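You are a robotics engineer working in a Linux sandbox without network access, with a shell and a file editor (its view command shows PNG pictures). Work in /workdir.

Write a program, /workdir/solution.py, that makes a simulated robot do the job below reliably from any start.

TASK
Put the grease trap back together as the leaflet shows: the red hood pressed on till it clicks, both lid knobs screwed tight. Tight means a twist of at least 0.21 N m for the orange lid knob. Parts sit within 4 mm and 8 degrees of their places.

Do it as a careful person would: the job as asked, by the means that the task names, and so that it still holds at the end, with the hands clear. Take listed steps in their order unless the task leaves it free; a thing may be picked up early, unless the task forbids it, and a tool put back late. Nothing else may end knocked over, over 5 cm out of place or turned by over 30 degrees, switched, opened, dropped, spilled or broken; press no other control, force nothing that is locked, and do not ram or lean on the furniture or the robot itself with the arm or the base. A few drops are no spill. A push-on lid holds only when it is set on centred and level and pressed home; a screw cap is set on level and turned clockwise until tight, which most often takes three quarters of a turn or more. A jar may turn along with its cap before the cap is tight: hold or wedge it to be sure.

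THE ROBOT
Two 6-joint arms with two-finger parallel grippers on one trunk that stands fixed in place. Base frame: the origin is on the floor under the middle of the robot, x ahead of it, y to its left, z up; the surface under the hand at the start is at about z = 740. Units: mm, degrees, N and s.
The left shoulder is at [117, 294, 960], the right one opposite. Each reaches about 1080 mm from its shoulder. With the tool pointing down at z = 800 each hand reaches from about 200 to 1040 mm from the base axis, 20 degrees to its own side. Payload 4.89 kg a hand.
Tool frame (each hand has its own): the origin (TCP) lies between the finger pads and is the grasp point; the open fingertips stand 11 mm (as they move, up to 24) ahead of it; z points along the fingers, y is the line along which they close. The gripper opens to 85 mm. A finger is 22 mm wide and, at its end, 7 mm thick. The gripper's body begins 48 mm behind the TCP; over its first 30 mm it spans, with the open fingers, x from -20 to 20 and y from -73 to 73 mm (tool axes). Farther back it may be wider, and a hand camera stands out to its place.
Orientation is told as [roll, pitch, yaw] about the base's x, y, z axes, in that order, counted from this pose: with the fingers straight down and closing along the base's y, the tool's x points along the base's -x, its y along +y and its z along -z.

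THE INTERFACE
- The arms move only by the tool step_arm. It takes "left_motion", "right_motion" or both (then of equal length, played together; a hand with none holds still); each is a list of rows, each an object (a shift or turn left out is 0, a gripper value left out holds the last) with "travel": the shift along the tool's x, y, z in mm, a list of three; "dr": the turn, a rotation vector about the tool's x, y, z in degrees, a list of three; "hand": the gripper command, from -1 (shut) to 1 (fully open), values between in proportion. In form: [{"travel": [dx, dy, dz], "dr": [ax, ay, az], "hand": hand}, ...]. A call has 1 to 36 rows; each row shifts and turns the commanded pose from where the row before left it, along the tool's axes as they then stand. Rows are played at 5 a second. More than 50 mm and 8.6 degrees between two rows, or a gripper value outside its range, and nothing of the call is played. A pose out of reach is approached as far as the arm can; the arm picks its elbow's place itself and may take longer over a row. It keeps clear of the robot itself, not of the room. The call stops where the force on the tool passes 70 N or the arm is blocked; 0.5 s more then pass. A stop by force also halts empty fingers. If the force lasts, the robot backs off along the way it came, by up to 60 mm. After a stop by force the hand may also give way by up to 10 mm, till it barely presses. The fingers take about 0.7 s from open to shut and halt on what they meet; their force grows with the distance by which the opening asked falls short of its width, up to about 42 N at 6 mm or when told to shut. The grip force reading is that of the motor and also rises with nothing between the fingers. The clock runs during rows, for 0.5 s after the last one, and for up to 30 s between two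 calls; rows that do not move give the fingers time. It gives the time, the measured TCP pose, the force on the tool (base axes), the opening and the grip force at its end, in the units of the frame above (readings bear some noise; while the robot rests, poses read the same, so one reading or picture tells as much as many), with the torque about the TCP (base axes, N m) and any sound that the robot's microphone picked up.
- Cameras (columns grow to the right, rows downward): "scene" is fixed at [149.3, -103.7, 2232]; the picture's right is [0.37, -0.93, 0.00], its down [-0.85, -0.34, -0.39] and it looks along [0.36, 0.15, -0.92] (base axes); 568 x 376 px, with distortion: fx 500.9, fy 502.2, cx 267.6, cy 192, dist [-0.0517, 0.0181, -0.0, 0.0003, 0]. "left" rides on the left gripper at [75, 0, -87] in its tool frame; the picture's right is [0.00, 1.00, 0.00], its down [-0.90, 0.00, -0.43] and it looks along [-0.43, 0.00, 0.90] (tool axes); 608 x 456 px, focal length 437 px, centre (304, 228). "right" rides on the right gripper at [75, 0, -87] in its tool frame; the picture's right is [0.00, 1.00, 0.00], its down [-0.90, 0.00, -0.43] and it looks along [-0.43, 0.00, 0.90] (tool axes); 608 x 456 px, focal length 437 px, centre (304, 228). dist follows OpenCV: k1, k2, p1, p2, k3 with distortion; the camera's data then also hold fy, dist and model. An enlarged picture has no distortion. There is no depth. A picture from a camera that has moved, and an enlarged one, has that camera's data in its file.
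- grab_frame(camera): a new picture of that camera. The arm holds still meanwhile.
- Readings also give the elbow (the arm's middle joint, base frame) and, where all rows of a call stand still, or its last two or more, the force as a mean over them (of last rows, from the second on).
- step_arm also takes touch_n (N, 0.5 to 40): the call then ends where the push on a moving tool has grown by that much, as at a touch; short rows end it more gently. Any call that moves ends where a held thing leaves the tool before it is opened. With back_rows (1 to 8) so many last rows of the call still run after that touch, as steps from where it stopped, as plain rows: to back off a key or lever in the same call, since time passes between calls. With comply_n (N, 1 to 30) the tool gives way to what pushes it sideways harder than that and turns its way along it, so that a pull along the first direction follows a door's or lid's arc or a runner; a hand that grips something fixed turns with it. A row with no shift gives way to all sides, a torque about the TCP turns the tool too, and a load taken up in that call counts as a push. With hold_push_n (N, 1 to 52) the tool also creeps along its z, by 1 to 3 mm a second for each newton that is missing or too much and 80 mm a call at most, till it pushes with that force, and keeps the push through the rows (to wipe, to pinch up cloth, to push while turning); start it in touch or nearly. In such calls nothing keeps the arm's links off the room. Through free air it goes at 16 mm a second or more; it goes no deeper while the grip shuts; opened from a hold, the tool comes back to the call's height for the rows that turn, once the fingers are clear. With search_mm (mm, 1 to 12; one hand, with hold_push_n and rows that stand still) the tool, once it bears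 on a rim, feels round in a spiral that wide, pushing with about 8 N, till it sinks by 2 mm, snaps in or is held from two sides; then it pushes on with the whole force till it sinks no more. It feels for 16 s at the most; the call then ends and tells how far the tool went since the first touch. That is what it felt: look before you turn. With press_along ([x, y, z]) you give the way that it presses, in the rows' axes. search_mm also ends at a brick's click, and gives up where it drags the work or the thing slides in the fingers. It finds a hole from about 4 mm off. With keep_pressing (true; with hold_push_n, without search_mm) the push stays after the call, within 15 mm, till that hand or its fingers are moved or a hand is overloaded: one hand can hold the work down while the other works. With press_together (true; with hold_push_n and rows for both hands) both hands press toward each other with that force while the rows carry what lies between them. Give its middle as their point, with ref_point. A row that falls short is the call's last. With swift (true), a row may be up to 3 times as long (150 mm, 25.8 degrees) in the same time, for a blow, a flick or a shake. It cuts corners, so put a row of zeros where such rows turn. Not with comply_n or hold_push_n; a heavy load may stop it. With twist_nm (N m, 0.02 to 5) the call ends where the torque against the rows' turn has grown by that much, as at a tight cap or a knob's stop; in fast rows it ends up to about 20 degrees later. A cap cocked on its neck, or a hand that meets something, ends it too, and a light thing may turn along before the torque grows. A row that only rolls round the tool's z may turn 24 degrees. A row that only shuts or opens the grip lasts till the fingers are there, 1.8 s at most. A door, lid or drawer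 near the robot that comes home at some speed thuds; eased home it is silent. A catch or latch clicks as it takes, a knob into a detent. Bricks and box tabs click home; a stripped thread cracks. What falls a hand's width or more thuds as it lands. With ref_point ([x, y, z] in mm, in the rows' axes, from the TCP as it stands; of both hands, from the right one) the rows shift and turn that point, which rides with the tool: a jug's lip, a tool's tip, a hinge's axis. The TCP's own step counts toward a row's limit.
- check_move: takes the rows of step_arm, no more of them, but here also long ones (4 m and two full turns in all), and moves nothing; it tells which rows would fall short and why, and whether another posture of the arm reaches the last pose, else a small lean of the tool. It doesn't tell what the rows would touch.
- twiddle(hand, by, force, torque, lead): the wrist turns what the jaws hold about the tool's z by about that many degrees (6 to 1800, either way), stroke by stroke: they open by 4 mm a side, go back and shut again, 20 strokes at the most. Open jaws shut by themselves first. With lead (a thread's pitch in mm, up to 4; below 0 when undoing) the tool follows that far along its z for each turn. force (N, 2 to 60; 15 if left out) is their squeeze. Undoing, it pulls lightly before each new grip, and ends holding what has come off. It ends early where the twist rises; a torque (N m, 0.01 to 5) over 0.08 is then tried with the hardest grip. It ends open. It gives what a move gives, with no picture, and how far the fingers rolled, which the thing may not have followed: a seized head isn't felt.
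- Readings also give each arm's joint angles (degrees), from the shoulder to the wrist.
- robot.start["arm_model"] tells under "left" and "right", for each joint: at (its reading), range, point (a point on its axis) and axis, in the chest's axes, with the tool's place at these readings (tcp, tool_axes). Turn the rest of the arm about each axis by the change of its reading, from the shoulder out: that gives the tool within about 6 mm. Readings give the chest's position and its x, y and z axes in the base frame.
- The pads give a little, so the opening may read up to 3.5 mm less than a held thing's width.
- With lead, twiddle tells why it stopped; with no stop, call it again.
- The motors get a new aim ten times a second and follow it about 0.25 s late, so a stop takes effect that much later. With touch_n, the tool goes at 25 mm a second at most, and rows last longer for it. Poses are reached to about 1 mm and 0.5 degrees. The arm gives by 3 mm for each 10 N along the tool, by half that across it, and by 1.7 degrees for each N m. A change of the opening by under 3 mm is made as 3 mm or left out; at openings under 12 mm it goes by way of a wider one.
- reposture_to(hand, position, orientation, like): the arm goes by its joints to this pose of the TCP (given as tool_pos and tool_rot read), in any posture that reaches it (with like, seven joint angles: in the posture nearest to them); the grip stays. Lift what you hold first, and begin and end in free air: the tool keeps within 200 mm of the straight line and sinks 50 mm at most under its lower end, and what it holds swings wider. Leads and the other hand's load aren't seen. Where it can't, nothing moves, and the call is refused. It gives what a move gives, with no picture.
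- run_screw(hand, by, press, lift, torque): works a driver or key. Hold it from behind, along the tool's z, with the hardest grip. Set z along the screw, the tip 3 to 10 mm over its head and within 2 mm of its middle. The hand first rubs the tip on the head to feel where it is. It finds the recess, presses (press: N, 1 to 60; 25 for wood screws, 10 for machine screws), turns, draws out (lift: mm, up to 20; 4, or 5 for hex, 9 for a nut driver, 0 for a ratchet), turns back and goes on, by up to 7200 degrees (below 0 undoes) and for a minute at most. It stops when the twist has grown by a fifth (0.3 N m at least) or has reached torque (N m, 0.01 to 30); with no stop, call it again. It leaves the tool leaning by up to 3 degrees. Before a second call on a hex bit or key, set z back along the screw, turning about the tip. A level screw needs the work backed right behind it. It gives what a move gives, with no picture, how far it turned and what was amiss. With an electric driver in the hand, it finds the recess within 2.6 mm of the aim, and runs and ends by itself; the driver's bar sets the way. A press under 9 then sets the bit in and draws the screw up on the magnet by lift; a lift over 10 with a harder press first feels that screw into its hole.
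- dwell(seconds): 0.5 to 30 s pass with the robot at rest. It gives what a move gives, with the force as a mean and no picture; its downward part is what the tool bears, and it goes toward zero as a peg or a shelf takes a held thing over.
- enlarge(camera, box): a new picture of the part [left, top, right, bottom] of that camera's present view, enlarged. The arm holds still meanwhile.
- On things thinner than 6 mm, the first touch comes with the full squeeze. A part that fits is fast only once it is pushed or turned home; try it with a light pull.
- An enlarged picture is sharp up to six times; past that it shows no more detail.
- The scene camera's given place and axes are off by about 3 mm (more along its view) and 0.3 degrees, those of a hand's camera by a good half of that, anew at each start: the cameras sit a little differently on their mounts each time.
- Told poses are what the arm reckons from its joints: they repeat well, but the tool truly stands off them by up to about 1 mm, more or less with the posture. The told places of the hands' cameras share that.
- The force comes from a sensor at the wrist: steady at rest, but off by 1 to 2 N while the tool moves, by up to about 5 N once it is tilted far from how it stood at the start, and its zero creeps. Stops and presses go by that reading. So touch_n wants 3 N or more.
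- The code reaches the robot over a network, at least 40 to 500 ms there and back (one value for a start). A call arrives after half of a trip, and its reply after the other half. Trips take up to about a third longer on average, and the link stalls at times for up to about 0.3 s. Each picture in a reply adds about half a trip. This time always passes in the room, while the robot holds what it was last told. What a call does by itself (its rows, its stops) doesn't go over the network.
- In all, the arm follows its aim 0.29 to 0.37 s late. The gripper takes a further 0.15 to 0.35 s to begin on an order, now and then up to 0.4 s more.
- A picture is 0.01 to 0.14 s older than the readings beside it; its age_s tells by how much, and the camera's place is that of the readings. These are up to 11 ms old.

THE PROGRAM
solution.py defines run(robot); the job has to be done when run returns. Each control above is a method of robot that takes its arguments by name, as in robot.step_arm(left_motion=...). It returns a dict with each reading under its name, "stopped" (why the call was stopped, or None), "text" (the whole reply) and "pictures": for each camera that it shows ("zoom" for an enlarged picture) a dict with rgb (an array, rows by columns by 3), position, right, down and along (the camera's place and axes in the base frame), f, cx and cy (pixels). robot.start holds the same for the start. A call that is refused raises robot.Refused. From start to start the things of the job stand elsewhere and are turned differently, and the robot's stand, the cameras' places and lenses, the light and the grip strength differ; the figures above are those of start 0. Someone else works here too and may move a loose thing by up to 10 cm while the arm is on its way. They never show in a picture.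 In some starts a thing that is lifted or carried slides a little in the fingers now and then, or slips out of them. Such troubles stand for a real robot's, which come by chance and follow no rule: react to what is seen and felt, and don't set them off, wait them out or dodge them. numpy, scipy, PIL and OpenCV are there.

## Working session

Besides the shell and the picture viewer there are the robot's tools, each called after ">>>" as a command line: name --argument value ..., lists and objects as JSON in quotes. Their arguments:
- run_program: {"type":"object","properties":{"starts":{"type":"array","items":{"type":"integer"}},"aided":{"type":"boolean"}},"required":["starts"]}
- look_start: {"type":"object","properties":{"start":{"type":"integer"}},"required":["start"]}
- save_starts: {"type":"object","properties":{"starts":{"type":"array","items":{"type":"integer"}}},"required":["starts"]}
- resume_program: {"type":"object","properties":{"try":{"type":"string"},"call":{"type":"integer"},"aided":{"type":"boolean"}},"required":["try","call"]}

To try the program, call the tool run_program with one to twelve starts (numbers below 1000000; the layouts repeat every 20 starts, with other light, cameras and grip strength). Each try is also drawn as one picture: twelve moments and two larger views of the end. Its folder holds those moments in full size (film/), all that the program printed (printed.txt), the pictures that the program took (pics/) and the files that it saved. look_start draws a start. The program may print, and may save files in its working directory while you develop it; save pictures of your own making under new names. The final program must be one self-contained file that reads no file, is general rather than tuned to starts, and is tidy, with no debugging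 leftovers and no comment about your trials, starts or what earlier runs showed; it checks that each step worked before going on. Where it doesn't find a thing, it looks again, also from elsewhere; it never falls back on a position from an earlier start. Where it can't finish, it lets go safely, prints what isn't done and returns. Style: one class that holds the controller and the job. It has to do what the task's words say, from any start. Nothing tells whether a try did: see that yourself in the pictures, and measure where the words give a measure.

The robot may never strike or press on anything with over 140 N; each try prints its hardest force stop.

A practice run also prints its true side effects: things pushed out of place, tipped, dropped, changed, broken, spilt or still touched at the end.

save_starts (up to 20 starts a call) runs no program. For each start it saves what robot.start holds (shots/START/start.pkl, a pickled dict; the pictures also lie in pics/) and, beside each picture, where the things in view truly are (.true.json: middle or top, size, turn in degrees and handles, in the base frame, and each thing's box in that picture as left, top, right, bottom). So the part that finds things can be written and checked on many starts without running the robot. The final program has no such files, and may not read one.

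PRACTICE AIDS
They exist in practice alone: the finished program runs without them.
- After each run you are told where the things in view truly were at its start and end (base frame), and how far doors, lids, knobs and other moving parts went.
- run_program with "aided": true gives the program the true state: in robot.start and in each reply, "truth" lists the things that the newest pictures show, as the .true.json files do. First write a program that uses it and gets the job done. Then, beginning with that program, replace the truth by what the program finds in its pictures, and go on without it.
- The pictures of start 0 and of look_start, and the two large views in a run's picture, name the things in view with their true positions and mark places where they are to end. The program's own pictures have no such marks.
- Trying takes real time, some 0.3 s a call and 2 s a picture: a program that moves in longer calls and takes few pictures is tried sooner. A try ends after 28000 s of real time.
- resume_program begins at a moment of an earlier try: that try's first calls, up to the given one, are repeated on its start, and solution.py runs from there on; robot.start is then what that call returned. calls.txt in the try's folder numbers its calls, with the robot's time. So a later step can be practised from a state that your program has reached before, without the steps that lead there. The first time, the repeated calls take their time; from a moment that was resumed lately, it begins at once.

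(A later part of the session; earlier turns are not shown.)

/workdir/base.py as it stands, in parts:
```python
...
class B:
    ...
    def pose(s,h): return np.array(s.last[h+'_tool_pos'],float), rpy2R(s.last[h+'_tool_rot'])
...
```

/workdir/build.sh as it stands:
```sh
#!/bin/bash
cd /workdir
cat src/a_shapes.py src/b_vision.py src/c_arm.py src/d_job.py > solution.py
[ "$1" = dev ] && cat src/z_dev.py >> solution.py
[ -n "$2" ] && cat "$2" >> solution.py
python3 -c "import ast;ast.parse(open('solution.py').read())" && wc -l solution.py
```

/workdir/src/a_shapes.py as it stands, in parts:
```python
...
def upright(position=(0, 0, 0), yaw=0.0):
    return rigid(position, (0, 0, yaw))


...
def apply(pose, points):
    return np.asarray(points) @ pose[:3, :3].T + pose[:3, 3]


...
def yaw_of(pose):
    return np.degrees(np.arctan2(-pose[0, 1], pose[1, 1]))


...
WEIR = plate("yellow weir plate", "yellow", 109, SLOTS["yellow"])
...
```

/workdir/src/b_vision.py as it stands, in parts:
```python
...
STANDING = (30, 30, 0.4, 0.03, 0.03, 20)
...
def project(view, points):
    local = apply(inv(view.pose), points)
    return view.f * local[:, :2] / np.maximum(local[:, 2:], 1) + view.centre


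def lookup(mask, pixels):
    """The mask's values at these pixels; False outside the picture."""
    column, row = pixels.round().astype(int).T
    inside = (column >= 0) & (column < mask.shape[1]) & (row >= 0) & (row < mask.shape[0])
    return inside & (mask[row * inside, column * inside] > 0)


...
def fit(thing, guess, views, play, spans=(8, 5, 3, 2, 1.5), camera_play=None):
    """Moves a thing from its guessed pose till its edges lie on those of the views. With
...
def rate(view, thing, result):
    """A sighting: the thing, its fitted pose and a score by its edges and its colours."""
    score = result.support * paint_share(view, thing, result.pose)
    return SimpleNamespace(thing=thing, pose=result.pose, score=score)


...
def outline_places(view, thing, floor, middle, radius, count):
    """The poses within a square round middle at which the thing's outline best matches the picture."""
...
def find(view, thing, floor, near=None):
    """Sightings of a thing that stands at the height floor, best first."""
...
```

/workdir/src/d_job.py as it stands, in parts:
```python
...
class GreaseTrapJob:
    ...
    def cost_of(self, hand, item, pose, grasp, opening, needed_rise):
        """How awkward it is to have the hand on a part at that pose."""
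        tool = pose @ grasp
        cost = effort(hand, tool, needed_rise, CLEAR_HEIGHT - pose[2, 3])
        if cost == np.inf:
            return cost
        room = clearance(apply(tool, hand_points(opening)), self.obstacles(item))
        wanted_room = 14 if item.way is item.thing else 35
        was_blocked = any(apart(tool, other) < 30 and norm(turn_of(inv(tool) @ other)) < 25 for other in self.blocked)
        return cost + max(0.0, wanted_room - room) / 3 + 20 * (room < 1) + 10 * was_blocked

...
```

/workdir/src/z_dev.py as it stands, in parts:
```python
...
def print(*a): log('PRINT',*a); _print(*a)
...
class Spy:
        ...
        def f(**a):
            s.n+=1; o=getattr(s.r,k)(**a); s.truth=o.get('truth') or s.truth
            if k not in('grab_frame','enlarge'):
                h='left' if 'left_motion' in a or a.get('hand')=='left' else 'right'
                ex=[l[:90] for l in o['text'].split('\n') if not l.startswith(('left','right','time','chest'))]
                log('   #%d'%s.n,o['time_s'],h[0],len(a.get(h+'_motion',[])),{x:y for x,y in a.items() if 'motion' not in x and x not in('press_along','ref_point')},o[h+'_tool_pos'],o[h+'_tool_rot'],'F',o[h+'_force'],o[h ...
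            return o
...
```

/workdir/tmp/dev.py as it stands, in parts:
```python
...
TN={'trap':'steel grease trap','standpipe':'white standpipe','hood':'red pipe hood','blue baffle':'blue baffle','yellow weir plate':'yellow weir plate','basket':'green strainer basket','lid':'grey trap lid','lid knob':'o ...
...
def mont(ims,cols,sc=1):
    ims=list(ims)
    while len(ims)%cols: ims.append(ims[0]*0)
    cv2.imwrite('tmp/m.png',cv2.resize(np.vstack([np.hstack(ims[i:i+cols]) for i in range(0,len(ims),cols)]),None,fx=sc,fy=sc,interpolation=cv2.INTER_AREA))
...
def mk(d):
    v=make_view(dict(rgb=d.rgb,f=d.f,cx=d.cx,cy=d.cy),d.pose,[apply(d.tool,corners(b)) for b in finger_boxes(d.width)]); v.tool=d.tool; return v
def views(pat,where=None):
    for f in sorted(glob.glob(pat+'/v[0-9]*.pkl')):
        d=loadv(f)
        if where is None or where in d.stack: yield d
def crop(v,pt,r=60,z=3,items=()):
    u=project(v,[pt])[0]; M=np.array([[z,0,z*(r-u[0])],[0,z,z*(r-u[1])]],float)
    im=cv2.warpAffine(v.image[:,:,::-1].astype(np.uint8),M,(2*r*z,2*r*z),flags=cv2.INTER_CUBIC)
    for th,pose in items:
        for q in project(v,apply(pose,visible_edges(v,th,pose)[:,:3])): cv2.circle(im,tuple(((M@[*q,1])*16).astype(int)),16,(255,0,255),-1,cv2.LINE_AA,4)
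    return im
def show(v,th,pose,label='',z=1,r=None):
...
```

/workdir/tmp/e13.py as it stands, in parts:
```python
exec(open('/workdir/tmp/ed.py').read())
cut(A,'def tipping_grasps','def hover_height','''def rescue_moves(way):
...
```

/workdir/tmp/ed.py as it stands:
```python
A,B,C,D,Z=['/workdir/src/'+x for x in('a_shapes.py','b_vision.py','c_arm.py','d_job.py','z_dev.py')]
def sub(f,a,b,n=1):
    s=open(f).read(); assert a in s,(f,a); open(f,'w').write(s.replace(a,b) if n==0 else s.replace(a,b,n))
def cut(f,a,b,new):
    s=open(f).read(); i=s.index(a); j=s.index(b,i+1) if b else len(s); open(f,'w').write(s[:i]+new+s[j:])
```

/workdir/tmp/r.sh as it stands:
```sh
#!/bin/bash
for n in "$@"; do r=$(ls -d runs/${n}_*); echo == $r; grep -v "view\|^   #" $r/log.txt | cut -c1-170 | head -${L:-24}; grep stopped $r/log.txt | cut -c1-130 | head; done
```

```bash
cd /workdir && L=40 tmp/r.sh 037 | grep -v "cand trap"; ls runs/023_start27/v0*.pkl | head -30 | tr '\n' ' '; grep -n "FELL" -B6 runs/023_start27/log.txt runs/023_start26/log.txt | cut -c1-220
```

```text
== runs/037_start3
STATE /workdir/runs/024_start3/v010.pkl 0
SEARCH standpipe
   cand standpipe [(0.54, [0], 659.0, 107.6, 802.0, -92.6), (0.46, [0], 694.5, 106.1, 740.0, -98.1)]
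   cand standpipe []
   cand standpipe [(0.54, [0], 714.0, 95.0, 802.1, 85.4), (0.49, [0], 698.7, 90.4, 740.0, 87.1)]
   cand standpipe [(0.77, [0], 543.4, 287.2, 740.1, -161.1)]
   cand standpipe [(0.62, [0], 536.4, 285.4, 740.0, 13.7)]
   cand standpipe [(0.68, [0], 536.2, 283.8, 740.1, 12.9)]
PRINT The standpipe has to be turned upright.
took 0.6025817394256592
RIGHTING left 32.2 [553.2 287.7 774.2] 13 -33 [514.9 242.5 788. ] 20 47
PRINT Trouble: the left hand met something on its way down.
PRINT The standpipe has to be turned upright.
took 0.5996360778808594
RIGHTING left 36.3 [537.2 284.  777.5] 13 10 [690.7 421.2 777.4] 140 10
PRINT The standpipe has to be turned upright.
took 0.6029453277587891
RIGHTING left 2.2 [678.2 431.7 774.1] 140 -33 [514.9 242.5 788. ] 20 47
SEARCH standpipe
   cand standpipe [(0.96, [], 520.1, 245.8, 739.8, 20.0)]
PLAN standpipe left lean 0 cost 1.0 yaws 0 -93
calib left [0.85, 0.18, 0.87, -0.05, -0.2, -0.0] [656.    5.3 740. ] -92.98
   cand standpipe [(0.98, [], 520.5, 245.4, 739.7, -0.0)]
   cand standpipe [(0.93, [], 520.7, 245.2, 739.7, -0.0)]
inhand standpipe 0.8 slid 0.0 believed [650.5 -85.  954.3] ([651.0, -85.0, 984.0], 5.0, 1, [955.0, 1013.0])
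trap 1.0 [655.7   5.3 740. ] -92.95 change [-0.02, -0.3, -0.06, 0.0, 0.0, 0.03]
inserted standpipe -0.4 off [ 0.2 -0.6]
trap 0.91 [655.8   5.2 740. ] -92.95 change [0.1, 0.16, 0.07, 0.01, 0.0, -0.0]
sits standpipe True looks 1 ([651.0, -85.0, 813.0], 5.0, 0, [784.0, 842.0])
   #15 106.3 l 36 {'touch_n': 6} [590.3, 296.4, 848.7] [0.1, 32.8, 13.3] F [1.5, -1.4, 0.9] [0.27, 0.18, -0.1] w 64.3 stopped in r
   #29 161.1 l 12 {'touch_n': 4} [514.9, 241.7, 792.6] [0.2, -46.8, 20.0] F [-0.7, 2.3, 0.8] [-0.27, -0.11, -0.24] w 39.6 stopped 
   #53 221.2 l 36 {'touch_n': 4} [651.2, -84.7, 839.0] [0.1, -0.3, -93.0] F [0.0, 0.2, 0.5] [0.0, -0.05, -0.01] w 39.6 stopped in 
runs/023_start27/v001.pkl runs/023_start27/v002.pkl runs/023_start27/v003.pkl runs/023_start27/v004.pkl runs/023_start27/v005.pkl runs/023_start27/v006.pkl runs/023_start27/v007.pkl runs/023_start27/v008.pkl runs/023_start27/v009.pkl runs/023_start27/v010.pkl runs/023_start27/v011.pkl runs/023_start27/v012.pkl runs/023_start27/v013.pkl runs/023_start27/v014.pkl runs/023_start27/v015.pkl runs/023_start27/v016.pkl runs/023_start27/v017.pkl runs/023_start27/v018.pkl runs/023_start27/v019.pkl runs/023_start27/v020.pkl runs/023_start27/v021.pkl runs/023_start27/v022.pkl runs/023_start27/v023.pkl runs/023_start27/v024.pkl runs/023_start27/v025.pkl runs/023_start27/v026.pkl runs/023_start27/v027.pkl runs/023_start27/v028.pkl runs/023_start27/v029.pkl runs/023_start27/v030.pkl runs/023_start27/log.txt-99-   #45 107.4 l 11 {'touch_n': 6} [620.3, 591.0, 794.1] [0.1, 0.1, 30.1] F [0.0, -0.3, 0.3] [0.07, 0.02, 0.0] w 64.3
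runs/023_start27/log.txt-100-   #46 109.4 l 1 {} [620.3, 590.9, 794.1] [0.1, 0.1, 30.1] F [0.0, -0.1, 0.3] [0.05, 0.02, 0.0] w 40.0
runs/023_start27/log.txt-101-   view 21  left
runs/023_start27/log.txt-102-   #48 114.4 l 23 {} [697.8, 123.3, 1007.1] [0.2, 0.1, -70.1] F [-0.3, 0.8, 0.2] [-0.12, -0.05, -0.01] w 0.0 heard: thud stopped in row 20 (left hand): the held thing left the tool; the comma
runs/023_start27/log.txt-103-PRINT Trouble: the standpipe left the fingers.
runs/023_start27/log.txt-104-   #49 116.1 r 0 {'seconds': 1} [413.3, -716.0, 1120.5] [0.1, 0.2, -40.0] F [0.1, 0.0, 0.1] [-0.01, 0.02, 0.0] w 85.1
runs/023_start27/log.txt:105:FELL standpipe from [620.3 590.9 794.1] tool [ 697.8  123.3 1007.1] ([684.0, 194.0, 773.0], -45.0, 0, [744.0, 802.0])
--
runs/023_start26/log.txt-149-trap 0.96 [753.4 -10.6 739.9] -22.69 change [0.39, -0.35, -0.06, 0.01, -0.0, 0.02]
runs/023_start26/log.txt-150-   #86 207.8 l 7 {} [797.5, -22.7, 1022.2] [0.1, -9.2, -112.8] F [0.4, -0.2, 0.0] [0.06, 0.05, -0.02] w 12.2
runs/023_start26/log.txt-151-   #87 215.9 l 36 {'touch_n': 4} [796.2, -26.6, 936.4] [0.2, -6.1, -112.8] F [0.0, 0.2, -0.2] [0.0, -0.02, 0.0] w 12.2
runs/023_start26/log.txt-152-   #88 218.2 l 23 {'touch_n': 4} [796.4, -26.9, 896.4] [0.1, -6.1, -112.8] F [-0.4, 0.1, 0.9] [0.01, -0.08, 0.01] w 0.0 stopped in row 9 (left hand): the held thing left the tool; the command
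runs/023_start26/log.txt-153-PRINT Trouble: the blue baffle left the fingers.
runs/023_start26/log.txt-154-   #89 219.9 r 0 {'seconds': 1} [412.4, -715.4, 1119.7] [0.1, -0.1, -40.0] F [-0.1, -0.5, -0.4] [0.08, -0.03, -0.02] w 85.1
runs/023_start26/log.txt:155:FELL blue baffle from [845.9 222.1 880.5] tool [796.4 -26.9 896.4] ([796.0, -29.0, 807.0], 157.0, 0, [744.0, 871.0])
```

```bash
cd /workdir && python3 - <<'EOF'
exec(open('tmp/ed.py').read())
sub(D,'20 * (room < 1) + 10 * was_blocked','40 * (room < 1) + 10 * was_blocked')
EOF
./build.sh dev; cp -r src tmp/src_037
```

```text
1333 solution.py
```

>>> run_program --starts '[26,27,36,37,38,39,40,43,44,45,46,47]' --aided true

```text
start 26: the program ran to its end; ended at 811 s after 295 calls; force stops 0; side effects: none; picture: runs/038_start26/film.png
truly, at the start (base frame, mm): steel grease trap middle [753.0, -11.0, 817.0], turned -23.0 degrees; yellow weir plate middle [849.0, 272.0, 800.0], turned -91.0 degrees; blue baffle middle [848.0, 222.0, 809.0], turned -91.0 degrees; green strainer basket middle [952.0, 364.0, 792.0], turned -102.0 degrees; white standpipe middle [679.0, 189.0, 769.0], turned 114.0 degrees; grey trap lid middle [762.0, -360.0, 759.0], turned 9.0 degrees; red pipe hood middle [660.0, 358.0, 753.0], turned -20.0 degrees; orange lid knob middle [746.0, 370.0, 748.0], turned 114.0 degrees; orange lid knob middle [828.0, -519.0, 748.0], turned 24.0 degrees
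truly, at the end (base frame, mm): steel grease trap middle [752.0, -10.0, 817.0], turned -23.0 degrees; grey trap lid middle [751.0, -10.0, 894.0], turned -23.0 degrees; orange lid knob middle [616.0, 47.0, 887.0], turned 58.0 degrees; orange lid knob middle [887.0, -67.0, 887.0], turned 30.0 degrees
The grease trap is back together.

start 27: the program ran to its end; ended at 1187 s after 556 calls; force stops 0; side effects: none; picture: runs/038_start27/film.png
truly, at the start (base frame, mm): steel grease trap middle [694.0, 157.0, 817.0], turned -82.0 degrees; yellow weir plate middle [789.0, 446.0, 800.0], turned -69.0 degrees; blue baffle middle [807.0, 400.0, 809.0], turned -69.0 degrees; green strainer basket middle [792.0, 611.0, 792.0], turned -5.0 degrees; white standpipe middle [620.0, 590.0, 769.0], turned 32.0 degrees; grey trap lid middle [672.0, -170.0, 759.0], turned -8.0 degrees; red pipe hood middle [584.0, 420.0, 753.0], turned -134.0 degrees; orange lid knob middle [622.0, 508.0, 748.0], turned 60.0 degrees; orange lid knob middle [577.0, -334.0, 748.0], turned 16.0 degrees; baffle stand middle [798.0, 423.0, 756.0], turned -69.0 degrees
truly, at the end (base frame, mm): steel grease trap middle [694.0, 157.0, 817.0], turned -82.0 degrees; yellow weir plate middle [688.0, 191.0, 798.0], turned -82.0 degrees; blue baffle middle [701.0, 111.0, 807.0], turned -82.0 degrees; green strainer basket middle [936.0, 545.0, 775.0], turned 168.0 degrees; white standpipe middle [707.0, 68.0, 813.0], turned -78.0 degrees; grey trap lid middle [672.0, -170.0, 759.0], turned -8.0 degrees; red pipe hood middle [707.0, 68.0, 845.0], turned 134.0 degrees; orange lid knob middle [577.0, -334.0, 748.0], turned 16.0 degrees; red clip middle [600.0, 775.0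, 752.0], turned -90.0 degrees; blue stacking post middle [670.0, 780.0, 775.0], turned -90.0 degrees; yellow divider middle [665.0, 846.0, 776.0], turned 0.0 degrees
Trouble: the basket left the fingers.
Trouble: the basket is not where it was.
Trouble: the basket is nowhere to be seen.
Trouble: the basket is nowhere to be seen.
Trouble: the basket is nowhere to be seen.
Trouble: the basket is nowhere to be seen.
Trouble: the basket is nowhere to be seen.
Trouble: the basket is nowhere to be seen.
Not done: basket, lid, lid knob, lid knob

start 36: the program ran to its end; ended at 750 s after 284 calls; force stops 0; side effects: none; picture: runs/038_start36/film.png
truly, at the start (base frame, mm): steel grease trap middle [769.0, 74.0, 817.0], turned -98.0 degrees; yellow weir plate middle [777.0, 356.0, 800.0], turned -75.0 degrees; blue baffle middle [790.0, 308.0, 809.0], turned -75.0 degrees; green strainer basket middle [876.0, 527.0, 792.0], turned -1.0 degrees; white standpipe middle [603.0, 415.0, 769.0], turned -54.0 degrees; grey trap lid middle [741.0, -215.0, 759.0], turned 1.0 degrees; red pipe hood middle [601.0, -4.0, 753.0], turned -64.0 degrees; orange lid knob middle [605.0, 184.0, 748.0], turned 56.0 degrees; orange lid knob middle [649.0, -384.0, 748.0], turned 108.0 degrees; baffle stand middle [784.0, 332.0, 756.0], turned -75.0 degrees
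truly, at the end (base frame, mm): steel grease trap middle [769.0, 74.0, 817.0], turned -98.0 degrees; grey trap lid middle [768.0, 73.0, 894.0], turned 82.0 degrees; orange lid knob middle [789.0, 219.0, 887.0], turned 30.0 degrees; orange lid knob middle [748.0, -72.0, 887.0], turned 96.0 degrees; red clip middle [650.0, 675.0, 752.0], turned -90.0 degrees
The grease trap is back together.

start 37: the program ran to its end; ended at 705 s after 269 calls; force stops 0; side effects: none; picture: runs/038_start37/film.png
truly, at the start (base frame, mm): steel grease trap middle [672.0, 33.0, 817.0], turned -5.0 degrees; yellow weir plate middle [821.0, 259.0, 800.0], turned -105.0 degrees; blue baffle middle [808.0, 211.0, 809.0], turned -105.0 degrees; green strainer basket middle [703.0, 465.0, 792.0], turned 122.0 degrees; white standpipe middle [667.0, 209.0, 769.0], turned 101.0 degrees; grey trap lid middle [702.0, -293.0, 759.0], turned 10.0 degrees; red pipe hood middle [507.0, 269.0, 753.0], turned -75.0 degrees; orange lid knob middle [579.0, 383.0, 748.0], turned -116.0 degrees; orange lid knob middle [685.0, -459.0, 748.0], turned 103.0 degrees
truly, at the end (base frame, mm): steel grease trap middle [672.0, 33.0, 817.0], turned -5.0 degrees; grey trap lid middle [671.0, 32.0, 894.0], turned -6.0 degrees; orange lid knob middle [818.0, 19.0, 887.0], turned -167.0 degrees; orange lid knob middle [526.0, 46.0, 887.0], turned 128.0 degrees; blue stacking post middle [670.0, 630.0, 775.0], turned -90.0 degrees
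The grease trap is back together.

start 38: the program ran to its end; ended at 405 s after 166 calls; force stops 0; side effects: none; picture: runs/038_start38/film.png
truly, at the start (base frame, mm): steel grease trap middle [731.0, -15.0, 817.0], turned 17.0 degrees; yellow weir plate middle [779.0, 319.0, 800.0], turned -95.0 degrees; blue baffle middle [774.0, 269.0, 809.0], turned -95.0 degrees; green strainer basket middle [849.0, 474.0, 792.0], turned -92.0 degrees; white standpipe middle [557.0, 214.0, 769.0], turned 179.0 degrees; grey trap lid middle [734.0, -285.0, 759.0], turned 1.0 degrees; red pipe hood middle [741.0, 178.0, 753.0], turned 73.0 degrees; orange lid knob middle [664.0, 199.0, 748.0], turned 140.0 degrees; baffle stand middle [776.0, 294.0, 756.0], turned -95.0 degrees
truly, at the end (base frame, mm): steel grease trap middle [731.0, -15.0, 817.0], turned 17.0 degrees; yellow weir plate middle [779.0, 319.0, 800.0], turned -95.0 degrees; blue baffle middle [774.0, -1.0, 807.0], turned -163.0 degrees; green strainer basket middle [849.0, 474.0, 792.0], turned -92.0 degrees; white standpipe middle [817.0, 11.0, 813.0], turned -155.0 degrees; grey trap lid middle [734.0, -285.0, 759.0], turned 1.0 degrees; red pipe hood middle [817.0, 11.0, 845.0], turned 97.0 degrees; orange lid knob middle [664.0, 199.0, 748.0], turned 140.0 degrees; orange lid knob middle [805.0, -450.0, 748.0], turned 164.0 degrees; red clip middle [650.0, 625.0, 752.0], turned -90.0 degrees
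Trouble: the standpipe is not where it was.
Trouble: the yellow weir plate is not where it was.
Trouble: the yellow weir plate is not where it was.
Trouble: the yellow weir plate is not where it was.
Trouble: the yellow weir plate is not where it was.
Trouble: the yellow weir plate is not where it was.
Trouble: the yellow weir plate is not where it was.
Trouble: the yellow weir plate is not where it was.
Not done: yellow weir plate, basket, lid, lid knob, lid knob

start 39: the program ran to its end; ended at 1228 s after 551 calls; force stops 0; side effects: none; picture: runs/038_start39/film.png
truly, at the start (base frame, mm): steel grease trap middle [702.0, 101.0, 817.0], turned -96.0 degrees; yellow weir plate middle [771.0, 394.0, 800.0], turned -79.0 degrees; blue baffle middle [781.0, 345.0, 809.0], turned -79.0 degrees; green strainer basket middle [825.0, 513.0, 792.0], turned 97.0 degrees; white standpipe middle [647.0, 573.0, 769.0], turned -4.0 degrees; grey trap lid middle [710.0, -190.0, 759.0], turned -2.0 degrees; red pipe hood middle [629.0, 399.0, 753.0], turned -132.0 degrees; orange lid knob middle [539.0, 261.0, 748.0], turned 163.0 degrees; orange lid knob middle [791.0, -344.0, 748.0], turned 155.0 degrees; baffle stand middle [776.0, 370.0, 756.0], turned -79.0 degrees
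truly, at the end (base frame, mm): steel grease trap middle [702.0, 101.0, 817.0], turned -96.0 degrees; yellow weir plate middle [704.0, 135.0, 798.0], turned -96.0 degrees; blue baffle middle [697.0, 55.0, 807.0], turned -96.0 degrees; green strainer basket middle [789.0, 636.0, 775.0], turned -69.0 degrees; white standpipe middle [693.0, 11.0, 813.0], turned -130.0 degrees; grey trap lid middle [710.0, -190.0, 759.0], turned -2.0 degrees; red pipe hood middle [693.0, 11.0, 845.0], turned 122.0 degrees; orange lid knob middle [539.0, 261.0, 748.0], turned 163.0 degrees; orange lid knob middle [791.0, -344.0, 748.0], turned 155.0 degrees; red clip middle [600.0, 725.0, 752.0], turned -90.0 degrees; blue stacking post middle [670.0, 730.0, 775.0], turned -90.0 degrees; yellow divider middle [665.0, 796.0, 776.0], turned 0.0 degrees
Trouble: the blue baffle left the fingers.
Trouble: the blue baffle is not where it was.
Trouble: the basket left the fingers.
Trouble: the basket is not where it was.
Trouble: the basket is nowhere to be seen.
Trouble: the basket is nowhere to be seen.
Trouble: the basket is nowhere to be seen.
Trouble: the basket is nowhere to be seen.
Trouble: the basket is nowhere to be seen.
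Trouble: the basket is nowhere to be seen.
Not done: basket, lid, lid knob, lid knob

start 40: the program ran to its end; ended at 757 s after 282 calls; force stops 0; side effects: none; picture: runs/038_start40/film.png
truly, at the start (base frame, mm): steel grease trap middle [641.0, 68.0, 817.0], turned 83.0 degrees; yellow weir plate middle [709.0, 337.0, 800.0], turned -87.0 degrees; blue baffle middle [712.0, 287.0, 809.0], turned -87.0 degrees; green strainer basket middle [733.0, 433.0, 792.0], turned 96.0 degrees; white standpipe middle [768.0, 555.0, 769.0], turned 116.0 degrees; grey trap lid middle [684.0, -225.0, 759.0], turned 1.0 degrees; red pipe hood middle [580.0, 427.0, 753.0], turned 165.0 degrees; orange lid knob middle [544.0, 308.0, 748.0], turned -120.0 degrees; orange lid knob middle [755.0, -416.0, 748.0], turned -174.0 degrees; baffle stand middle [710.0, 312.0, 756.0], turned -87.0 degrees; red clip middle [600.0, 675.0, 752.0], turned -90.0 degrees; blue stacking post middle [670.0, 680.0, 775.0], turned -90.0 degrees
truly, at the end (base frame, mm): steel grease trap middle [641.0, 68.0, 817.0], turned 83.0 degrees; grey trap lid middle [640.0, 68.0, 894.0], turned 83.0 degrees; orange lid knob middle [659.0, 214.0, 887.0], turned -169.0 degrees; orange lid knob middle [622.0, -78.0, 887.0], turned -170.0 degrees; red clip middle [600.0, 675.0, 752.0], turned -90.0 degrees; yellow divider middle [665.0, 746.0, 776.0], turned 0.0 degrees; yellow divider middle [665.0, 782.0, 776.0], turned 0.0 degrees; blue stacking post middle [670.0, 680.0, 775.0], turned -90.0 degrees; yellow divider middle [665.0, 818.0, 776.0], turned 0.0 degrees
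The grease trap is back together.

start 43: the program ran to its end; ended at 804 s after 280 calls; force stops 0; side effects: none; picture: runs/038_start43/film.png
truly, at the start (base frame, mm): steel grease trap middle [656.0, 6.0, 817.0], turned -93.0 degrees; yellow weir plate middle [667.0, 327.0, 800.0], turned -96.0 degrees; blue baffle middle [662.0, 278.0, 809.0], turned -96.0 degrees; green strainer basket middle [819.0, 398.0, 792.0], turned -169.0 degrees; white standpipe middle [493.0, 232.0, 769.0], turned -81.0 degrees; grey trap lid middle [623.0, -279.0, 759.0], turned 3.0 degrees; red pipe hood middle [564.0, 443.0, 753.0], turned -17.0 degrees; orange lid knob middle [464.0, 134.0, 748.0], turned -139.0 degrees; orange lid knob middle [526.0, -441.0, 748.0], turned -107.0 degrees; baffle stand middle [664.0, 302.0, 756.0], turned -96.0 degrees
truly, at the end (base frame, mm): steel grease trap middle [656.0, 6.0, 817.0], turned -93.0 degrees; yellow weir plate middle [658.0, 40.0, 798.0], turned -93.0 degrees; blue baffle middle [652.0, -41.0, 807.0], turned -93.0 degrees; green strainer basket middle [660.0, 89.0, 814.0], turned -93.0 degrees; white standpipe middle [651.0, -84.0, 813.0], turned -164.0 degrees; grey trap lid middle [655.0, 6.0, 894.0], turned 87.0 degrees; red pipe hood middle [651.0, -84.0, 845.0], turned -127.0 degrees; orange lid knob middle [648.0, -141.0, 887.0], turned -87.0 degrees
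The grease trap is back together.

start 44: the program ran to its end; ended at 857 s after 289 calls; force stops 0; side effects: none; picture: runs/038_start44/film.png
truly, at the start (base frame, mm): steel grease trap middle [538.0, -3.0, 817.0], turned 25.0 degrees; yellow weir plate middle [656.0, 277.0, 800.0], turned -86.0 degrees; blue baffle middle [660.0, 227.0, 809.0], turned -86.0 degrees; green strainer basket middle [739.0, 391.0, 792.0], turned 98.0 degrees; white standpipe middle [515.0, 260.0, 769.0], turned 116.0 degrees; grey trap lid middle [592.0, -301.0, 759.0], turned 13.0 degrees; red pipe hood middle [434.0, 345.0, 753.0], turned 19.0 degrees; orange lid knob middle [421.0, 420.0, 748.0], turned 6.0 degrees; orange lid knob middle [515.0, -478.0, 748.0], turned 150.0 degrees; baffle stand middle [658.0, 252.0, 756.0], turned -86.0 degrees; blue stacking post middle [570.0, 630.0, 775.0], turned -90.0 degrees; red clip middle [500.0, 625.0, 752.0], turned -90.0 degrees; blue stacking post middle [640.0, 630.0, 775.0], turned -90.0 degrees; yellow divider middle [565.0, 696.0, 776.0], turned 0.0 degrees; leaflet middle [868.0, 65.0, 873.0], turned -93.0 degrees
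truly, at the end (base frame, mm): steel grease trap middle [538.0, -4.0, 817.0], turned 25.0 degrees; grey trap lid middle [537.0, -4.0, 894.0], turned 25.0 degrees; orange lid knob middle [405.0, -66.0, 887.0], turned -85.0 degrees; orange lid knob middle [671.0, 58.0, 887.0], turned 163.0 degrees; yellow divider middle [565.0, 732.0, 776.0], turned 0.0 degrees; yellow divider middle [565.0, 696.0, 776.0], turned 0.0 degrees; divider stand middle [565.0, 750.0, 753.0], turned -90.0 degrees; white roller middle [605.0, -835.0, 750.0], turned -90.0 degrees; white roller middle [595.0, -890.0, 750.0], turned -90.0 degrees
The grease trap is back together.

start 45: the program ran to its end; ended at 838 s after 356 calls; force stops 0; side effects: none; picture: runs/038_start45/film.png
truly, at the start (base frame, mm): steel grease trap middle [754.0, 91.0, 817.0], turned -16.0 degrees; yellow weir plate middle [805.0, 376.0, 800.0], turned -78.0 degrees; blue baffle middle [815.0, 327.0, 809.0], turned -78.0 degrees; green strainer basket middle [696.0, 526.0, 792.0], turned 1.0 degrees; white standpipe middle [519.0, -5.0, 769.0], turned 164.0 degrees; grey trap lid middle [795.0, -233.0, 759.0], turned 4.0 degrees; red pipe hood middle [594.0, 463.0, 753.0], turned 176.0 degrees; orange lid knob middle [637.0, 296.0, 748.0], turned -153.0 degrees; orange lid knob middle [767.0, -382.0, 748.0], turned 38.0 degrees; baffle stand middle [810.0, 352.0, 756.0], turned -78.0 degrees
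truly, at the end (base frame, mm): steel grease trap middle [754.0, 91.0, 817.0], turned -17.0 degrees; grey trap lid middle [755.0, 91.0, 894.0], turned -17.0 degrees; orange lid knob middle [613.0, 133.0, 887.0], turned -141.0 degrees; orange lid knob middle [895.0, 49.0, 887.0], turned 44.0 degrees
The grease trap is back together.

start 46: the program ran to its end; ended at 949 s after 386 calls; force stops 0; side effects: none; picture: runs/038_start46/film.png
truly, at the start (base frame, mm): steel grease trap middle [753.0, -11.0, 817.0], turned -23.0 degrees; yellow weir plate middle [849.0, 272.0, 800.0], turned -91.0 degrees; blue baffle middle [848.0, 222.0, 809.0], turned -91.0 degrees; green strainer basket middle [952.0, 364.0, 792.0], turned -102.0 degrees; white standpipe middle [679.0, 189.0, 769.0], turned 114.0 degrees; grey trap lid middle [762.0, -360.0, 759.0], turned 9.0 degrees; red pipe hood middle [660.0, 358.0, 753.0], turned -20.0 degrees; orange lid knob middle [746.0, 370.0, 748.0], turned 114.0 degrees; orange lid knob middle [828.0, -519.0, 748.0], turned 24.0 degrees; baffle stand middle [848.0, 247.0, 756.0], turned -91.0 degrees; red clip middle [700.0, 575.0, 752.0], turned -90.0 degrees; blue stacking post middle [770.0, 580.0, 775.0], turned -90.0 degrees; blue stacking post middle [840.0, 580.0, 775.0], turned -90.0 degrees
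truly, at the end (base frame, mm): steel grease trap middle [753.0, -11.0, 817.0], turned -23.0 degrees; grey trap lid middle [753.0, -11.0, 894.0], turned -23.0 degrees; orange lid knob middle [617.0, 46.0, 887.0], turned 55.0 degrees
Trouble: the hood left the fingers.
Trouble: the hood is not where it was.
Trouble: the yellow weir plate left the fingers.
Trouble: the yellow weir plate is not where it was.
Trouble: the basket left the fingers.
Trouble: the basket is not where it was.
Trouble: the lid knob is not where it was.
Trouble: the lid knob left the fingers.
Trouble: the lid knob is not where it was.
The lid knob has to be turned upright.
Trouble: no hand can bring the lid knob to its place.
The lid knob has to be turned upright.
Trouble: no hand can bring the lid knob to its place.
The lid knob has to be turned upright.
Trouble: no hand can bring the lid knob to its place.
The lid knob has to be turned upright.
Trouble: no hand can bring the lid knob to its place.
The lid knob has to be turned upright.
Trouble: no hand can bring the lid knob to its place.
Not done: lid knob

start 47: the program ran to its end; ended at 801 s after 273 calls; force stops 0; side effects: none; picture: runs/038_start47/film.png
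truly, at the start (base frame, mm): steel grease trap middle [694.0, 157.0, 817.0], turned -82.0 degrees; yellow weir plate middle [789.0, 446.0, 800.0], turned -69.0 degrees; blue baffle middle [807.0, 400.0, 809.0], turned -69.0 degrees; green strainer basket middle [792.0, 611.0, 792.0], turned -5.0 degrees; white standpipe middle [620.0, 590.0, 769.0], turned 32.0 degrees; grey trap lid middle [672.0, -170.0, 759.0], turned -8.0 degrees; red pipe hood middle [584.0, 420.0, 753.0], turned -134.0 degrees; orange lid knob middle [622.0, 508.0, 748.0], turned 60.0 degrees; orange lid knob middle [577.0, -334.0, 748.0], turned 16.0 degrees; baffle stand middle [798.0, 423.0, 756.0], turned -69.0 degrees
truly, at the end (base frame, mm): steel grease trap middle [694.0, 157.0, 817.0], turned -82.0 degrees; grey trap lid middle [694.0, 157.0, 894.0], turned -82.0 degrees; orange lid knob middle [715.0, 12.0, 887.0], turned -7.0 degrees; orange lid knob middle [673.0, 303.0, 887.0], turned 38.0 degrees; red clip middle [600.0, 775.0, 752.0], turned -90.0 degrees; blue stacking post middle [670.0, 780.0, 775.0], turned -90.0 degrees; yellow divider middle [665.0, 846.0, 776.0], turned 0.0 degrees
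Trouble: the standpipe is not where it was.
The grease trap is back together.
```

```bash
cd /workdir && for s in 27 39 46 38; do echo == $s; grep -n "FELL\|sits\|PRINT Trouble: no" runs/038_start$s/log.txt | cut -c1-200 | head -14; done; grep -n "cand yellow\|PLAN yellow" runs/038_start38/log.txt | cut -c1-200 | sed -n 1,14p; grep -n "cand lid knob" runs/038_start46/log.txt | tail -4
```

```text
== 27
118:sits standpipe True looks 1 ([707.0, 68.0, 813.0], -78.0, 0, [784.0, 842.0])
142:sits hood True looks 1 ([707.0, 68.0, 846.0], 134.0, 0, [833.0, 859.0])
181:sits blue baffle True looks 1 ([701.0, 111.0, 807.0], -82.0, 0, [744.0, 871.0])
206:sits yellow weir plate True looks 1 ([688.0, 191.0, 798.0], -82.0, 0, [744.0, 853.0])
220:FELL basket call 126 from [791.5 610.7 739.9] tool [ 791.3  610.3 1034.5] in trap [-434.2  161.6  294.3]
235:sits basket False looks 4 ([936.0, 545.0, 775.0], 168.0, 125, [713.0, 838.0])
== 39
118:sits standpipe True looks 1 ([693.0, 11.0, 813.0], -130.0, 0, [784.0, 842.0])
142:sits hood True looks 1 ([693.0, 11.0, 846.0], 122.0, 0, [833.0, 859.0])
160:FELL blue baffle call 88 from [782.1 346.1 745.6] tool [782.4 346.  985.1] in trap [-252.2   56.4  244.7]
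175:sits blue baffle False looks 4 ([783.0, 349.0, 810.0], -79.0, 3, [746.0, 873.0])
208:sits blue baffle True looks 1 ([697.0, 55.0, 807.0], -96.0, 0, [744.0, 871.0])
233:sits yellow weir plate True looks 1 ([704.0, 135.0, 798.0], -96.0, 0, [744.0, 853.0])
247:FELL basket call 145 from [825.1 513.3 740.2] tool [825.2 513.5 985.3] in trap [-423.    82.1  244.6]
262:sits basket False looks 4 ([789.0, 636.0, 775.0], -69.0, 125, [713.0, 838.0])
== 46
108:sits standpipe True looks 1 ([837.0, -46.0, 813.0], 171.0, 0, [784.0, 842.0])
122:FELL hood call 64 from [660.  358.2 739.8] tool [678.6 315.1 961.5] in trap [-193.7  272.1  221.8]
137:sits hood False looks 4 ([661.0, 358.0, 753.0], -31.0, 0, [740.0, 766.0])
166:sits hood True looks 1 ([836.0, -46.0, 846.0], -63.0, 0, [833.0, 859.0])
195:sits blue baffle True looks 1 ([795.0, -29.0, 807.0], 158.0, 0, [744.0, 871.0])
209:FELL yellow weir plate call 122 from [848.7 271.5 745.7] tool [849.5 271.  962.7] in trap [-19.2 297.2 222.6]
224:sits yellow weir plate False looks 4 ([853.0, 267.0, 800.0], -91.0, 5, [746.0, 855.0])
254:sits yellow weir plate True looks 1 ([721.0, 2.0, 798.0], -23.0, 0, [744.0, 853.0])
268:FELL basket call 160 from [951.1 364.5 740.1] tool [ 946.6  364.7 1009. ] in trap [ 34.1 421.3 268.9]
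283:sits basket False looks 4 ([940.0, 374.0, 792.0], -92.0, 0, [740.0, 844.0])
314:sits basket True looks 1 ([677.0, 22.0, 814.0], -23.0, 0, [762.0, 866.0])
353:sits lid True looks 1 ([753.0, -11.0, 894.0], -23.0, 0, [875.0, 913.0])
378:sits lid knob True looks 1 ([618.0, 46.0, 892.0], 82.0, 0, [884.0, 901.0])
437:sits lid knob True looks 1 ([617.0, 46.0, 887.0], 55.0, 0, [879.0, 896.0])
== 38
134:sits standpipe True looks 1 ([817.0, 11.0, 813.0], -155.0, 0, [784.0, 842.0])
164:sits hood True looks 1 ([817.0, 11.0, 846.0], 97.0, 0, [833.0, 859.0])
193:sits blue baffle True looks 1 ([774.0, -1.0, 807.0], -163.0, 0, [744.0, 871.0])
51:   cand yellow weir plate [(0.52, [], 755.9, 730.9, 746.2, 0.1)]
55:   cand yellow weir plate [(0.5, [], 719.0, 731.1, 746.2, 0.1)]
58:   cand yellow weir plate []
61:   cand yellow weir plate [(0.71, [], 774.6, 727.1, 746.6, 0.1), (0.58, [], 684.3, 697.7, 746.8, 0.1), (0.57, [], 713.3, 730.3, 746.6, 2.0)]
194:PLAN yellow weir plate left lean 0 cost 1.0 yaws 0 -73
197:   cand yellow weir plate [(0.51, [], 770.7, 731.7, 746.1, 0.1)]
200:   cand yellow weir plate []
205:   cand yellow weir plate []
208:   cand yellow weir plate [(0.46, [], 672.2, 719.0, 746.1, 177.6)]
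211:   cand yellow weir plate [(0.68, [], 777.2, 725.0, 746.7, 0.0), (0.66, [], 727.1, 731.4, 746.2, -0.0)]
212:PLAN yellow weir plate left lean 0 cost 1.0 yaws 0 -73
215:   cand yellow weir plate [(0.54, [], 774.2, 727.0, 746.4, -0.0)]
218:   cand yellow weir plate []
223:   cand yellow weir plate [(0.49, [], 739.6, 731.3, 746.3, 0.1)]
546:   cand lid knob []
549:   cand lid knob []
581:   cand lid knob [(0.75, [2], 1215.7, -207.0, 740.0, -153.2), (0.54, [4], 1233.3, -204.7, 740.0, 0.0)]
584:   cand lid knob [(0.79, [2], 1214.3, -207.6, 740.0, -148.6)]
```

```bash
cd /workdir && cat > tmp/q27.py <<'EOF'
exec(open('tmp/dev.py').read())
def tr(d,n):
    T=d.truth or []; T=T.get('things',T) if isinstance(T,dict) else T
    return [t for t in T if t['name']==TN[n]]
ims=[]
for run,n,k in(('038_start27','basket',3),('038_start39','basket',3),('038_start46','lid knob',2)):
    c=[]
    for d in views('runs/'+run):
        for t in tr(d,n):
            if t['tilt']>20:
                v=mk(d); u=project(v,[t['centre']])[0]; c.append((norm(u-(304,190))+norm(d.pose[:3,3]-t['centre'])/3,d,t))
    c.sort(key=lambda x:x[0]); seen=[]
    for _,d,t in c:
        if any(norm(d.pose-p)<20 for p in seen): continue
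        seen.append(d.pose); print(d.file,t['centre'],t['tilt'],t['yaw'],t['foot_top_z']); r=130 if n=='basket' else 65
        ims.append(crop(mk(d),t['centre'],r,130//r*1 if 0 else 130//r))
        if len(seen)==k: break
mont(ims,4,1.2)
EOF
python3 tmp/q27.py
```

```text
runs/038_start27/v106.pkl [936.0, 545.0, 775.0] 125 168.0 [713.0, 838.0]
runs/038_start27/v058.pkl [936.0, 545.0, 775.0] 125 168.0 [713.0, 838.0]
runs/038_start27/v107.pkl [936.0, 545.0, 775.0] 125 168.0 [713.0, 838.0]
runs/038_start39/v213.pkl [789.0, 636.0, 775.0] 125 -69.0 [713.0, 838.0]
runs/038_start39/v202.pkl [789.0, 636.0, 775.0] 125 -69.0 [713.0, 838.0]
runs/038_start39/v057.pkl [789.0, 636.0, 775.0] 125 -69.0 [713.0, 838.0]
runs/038_start46/v134.pkl [1214.0, -208.0, 756.0] 90 121.0 [737.0, 776.0]
runs/038_start46/v091.pkl [1214.0, -208.0, 756.0] 90 121.0 [737.0, 776.0]
```

View /workdir/tmp/m.png

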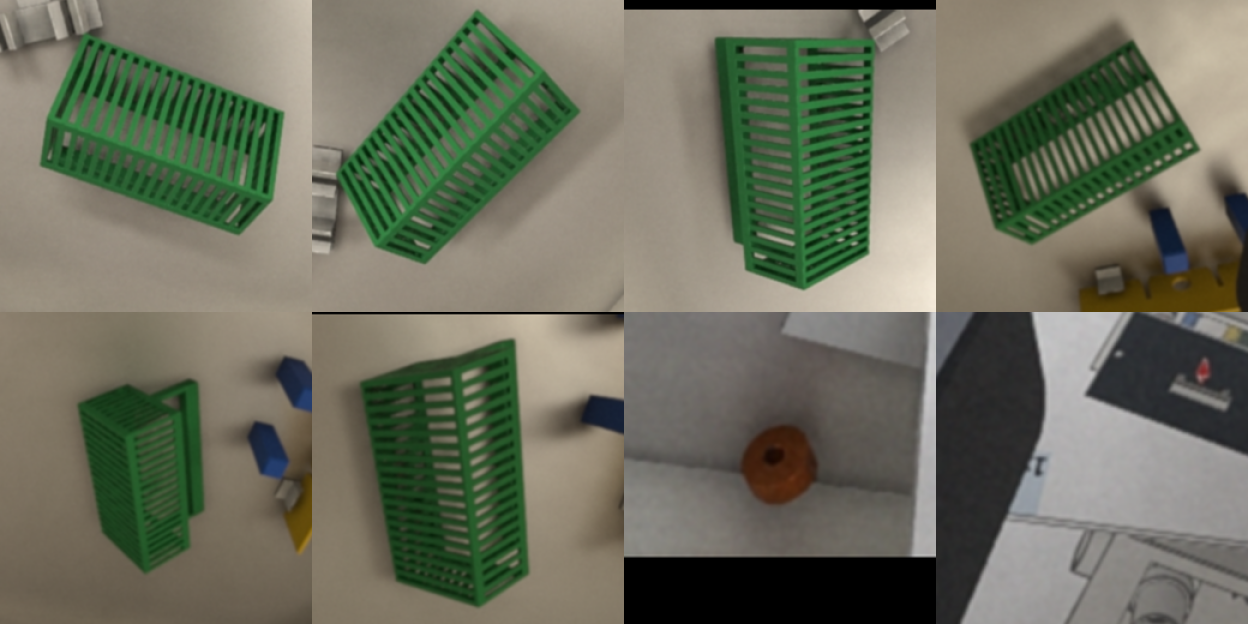

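```bash
cd /workdir && cat > tmp/q28.py <<'EOF'
exec(open('tmp/dev.py').read())
ims=[]; P=upright((779,319,746),-5)
for d in list(views('runs/038_start38'))[:14]:
    v=mk(d)
    if lookup(v.usable,project(v,apply(P,[(-70,0,108),(70,0,108),(0,0,108)]))).mean()<0.6: continue
    r=fit(WEIR,P,[v],STANDING); s=rate(v,WEIR,r); f=find(v,WEIR,746)
    print(d.file,round(r.support,2),round(s.score,2),[(round(x.score,2),x.pose[:2,3].round()) for x in f[:3]],[(p[:2,3].round(),round(yaw_of(p))) for p in outline_places(v,WEIR,746,P[:3,3],60,2)])
    ims.append(show(v,WEIR,s.pose,'%.2f'%s.score,z=1.6,r=170))
mont(ims,2)
EOF
python3 tmp/q28.py; sed -n 28,66p runs/038_start38/log.txt | grep -v "#\|view" | cut -c1-150
```

```text
runs/038_start38/v005.pkl 0.79 0.79 [(np.float64(0.35), array([626., 655.])), (np.float64(0.34), array([625., 688.])), (np.float64(0.33), array([625., 637.]))] [(array([741., 347.]), 174), (array([777., 321.]), 0)]
runs/038_start38/v006.pkl 0.72 0.72 [(np.float64(0.36), array([737., 321.])), (np.float64(0.21), array([716., 322.])), (np.float64(0.18), array([711., 305.]))] [(array([735., 311.]), 177), (array([755., 313.]), 171)]
   cand trap [(0.84, [], 729.9, -13.9, 740.6, 16.9)]
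   cand trap [(0.79, [], 728.1, -15.1, 739.7, 17.7)]
   cand standpipe [(0.98, [], 556.1, 213.6, 740.0, 0.0)]
   cand standpipe [(0.91, [], 555.5, 214.4, 739.9, 0.0)]
   cand standpipe [(0.99, [], 555.3, 215.5, 740.0, 0.0)]
   cand standpipe [(0.96, [], 553.6, 213.8, 739.9, -0.0)]
   cand hood [(0.95, [], 740.3, 176.7, 739.9, -0.0)]
   cand hood [(0.96, [], 740.4, 178.4, 740.0, -0.0)]
   cand hood [(0.93, [], 740.3, 179.7, 740.0, -0.0), (0.45, [], 724.2, 174.8, 740.0, 0.0)]
   cand hood [(0.97, [], 737.2, 178.9, 739.9, -0.0)]
   cand blue baffle [(0.66, [], 773.9, 259.3, 746.4, 175.1), (0.5, [], 772.2, 276.4, 746.2, 175.0)]
   cand blue baffle [(0.66, [], 774.3, 269.9, 746.0, 175.3)]
SEARCH blue baffle
   cand blue baffle [(0.67, [], 773.0, 269.0, 746.1, 175.2)]
   cand blue baffle [(0.72, [], 773.8, 270.4, 746.3, 175.2)]
   cand yellow weir plate [(0.52, [], 755.9, 730.9, 746.2, 0.1)]
SEARCH yellow weir plate
   cand yellow weir plate [(0.5, [], 719.0, 731.1, 746.2, 0.1)]
   cand yellow weir plate []
   cand yellow weir plate [(0.71, [], 774.6, 727.1, 746.6, 0.1), (0.58, [], 684.3, 697.7, 746.8, 0.1), (0.57, [], 713.3, 730.3, 746.6, 2.0)]
   cand basket [(0.77, [], 848.9, 473.9, 740.1, 178.2), (0.5, [], 873.5, 473.2, 740.1, -1.9), (0.48, [], 821.8, 474.8, 740.1, -1.8)]
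   cand lid [(0.71, [], 734.4, -284.8, 740.2, 0.8)]
   cand lid [(0.97, [], 732.0, -282.5, 739.8, 1.3)]
   cand lid [(1.0, [], 732.8, -284.2, 739.4, 1.1), (0.52, [], 752.9, -283.9, 739.7, 1.1), (0.5, [], 713.7, -284.6, 739.7, 1.0)]
   cand lid [(0.94, [], 733.8, -283.4, 739.5, 1.1), (0.47, [], 760.3, -282.9, 739.8, 1.1), (0.45, [], 714.3, -283.8, 739.8, 1.1)]
```

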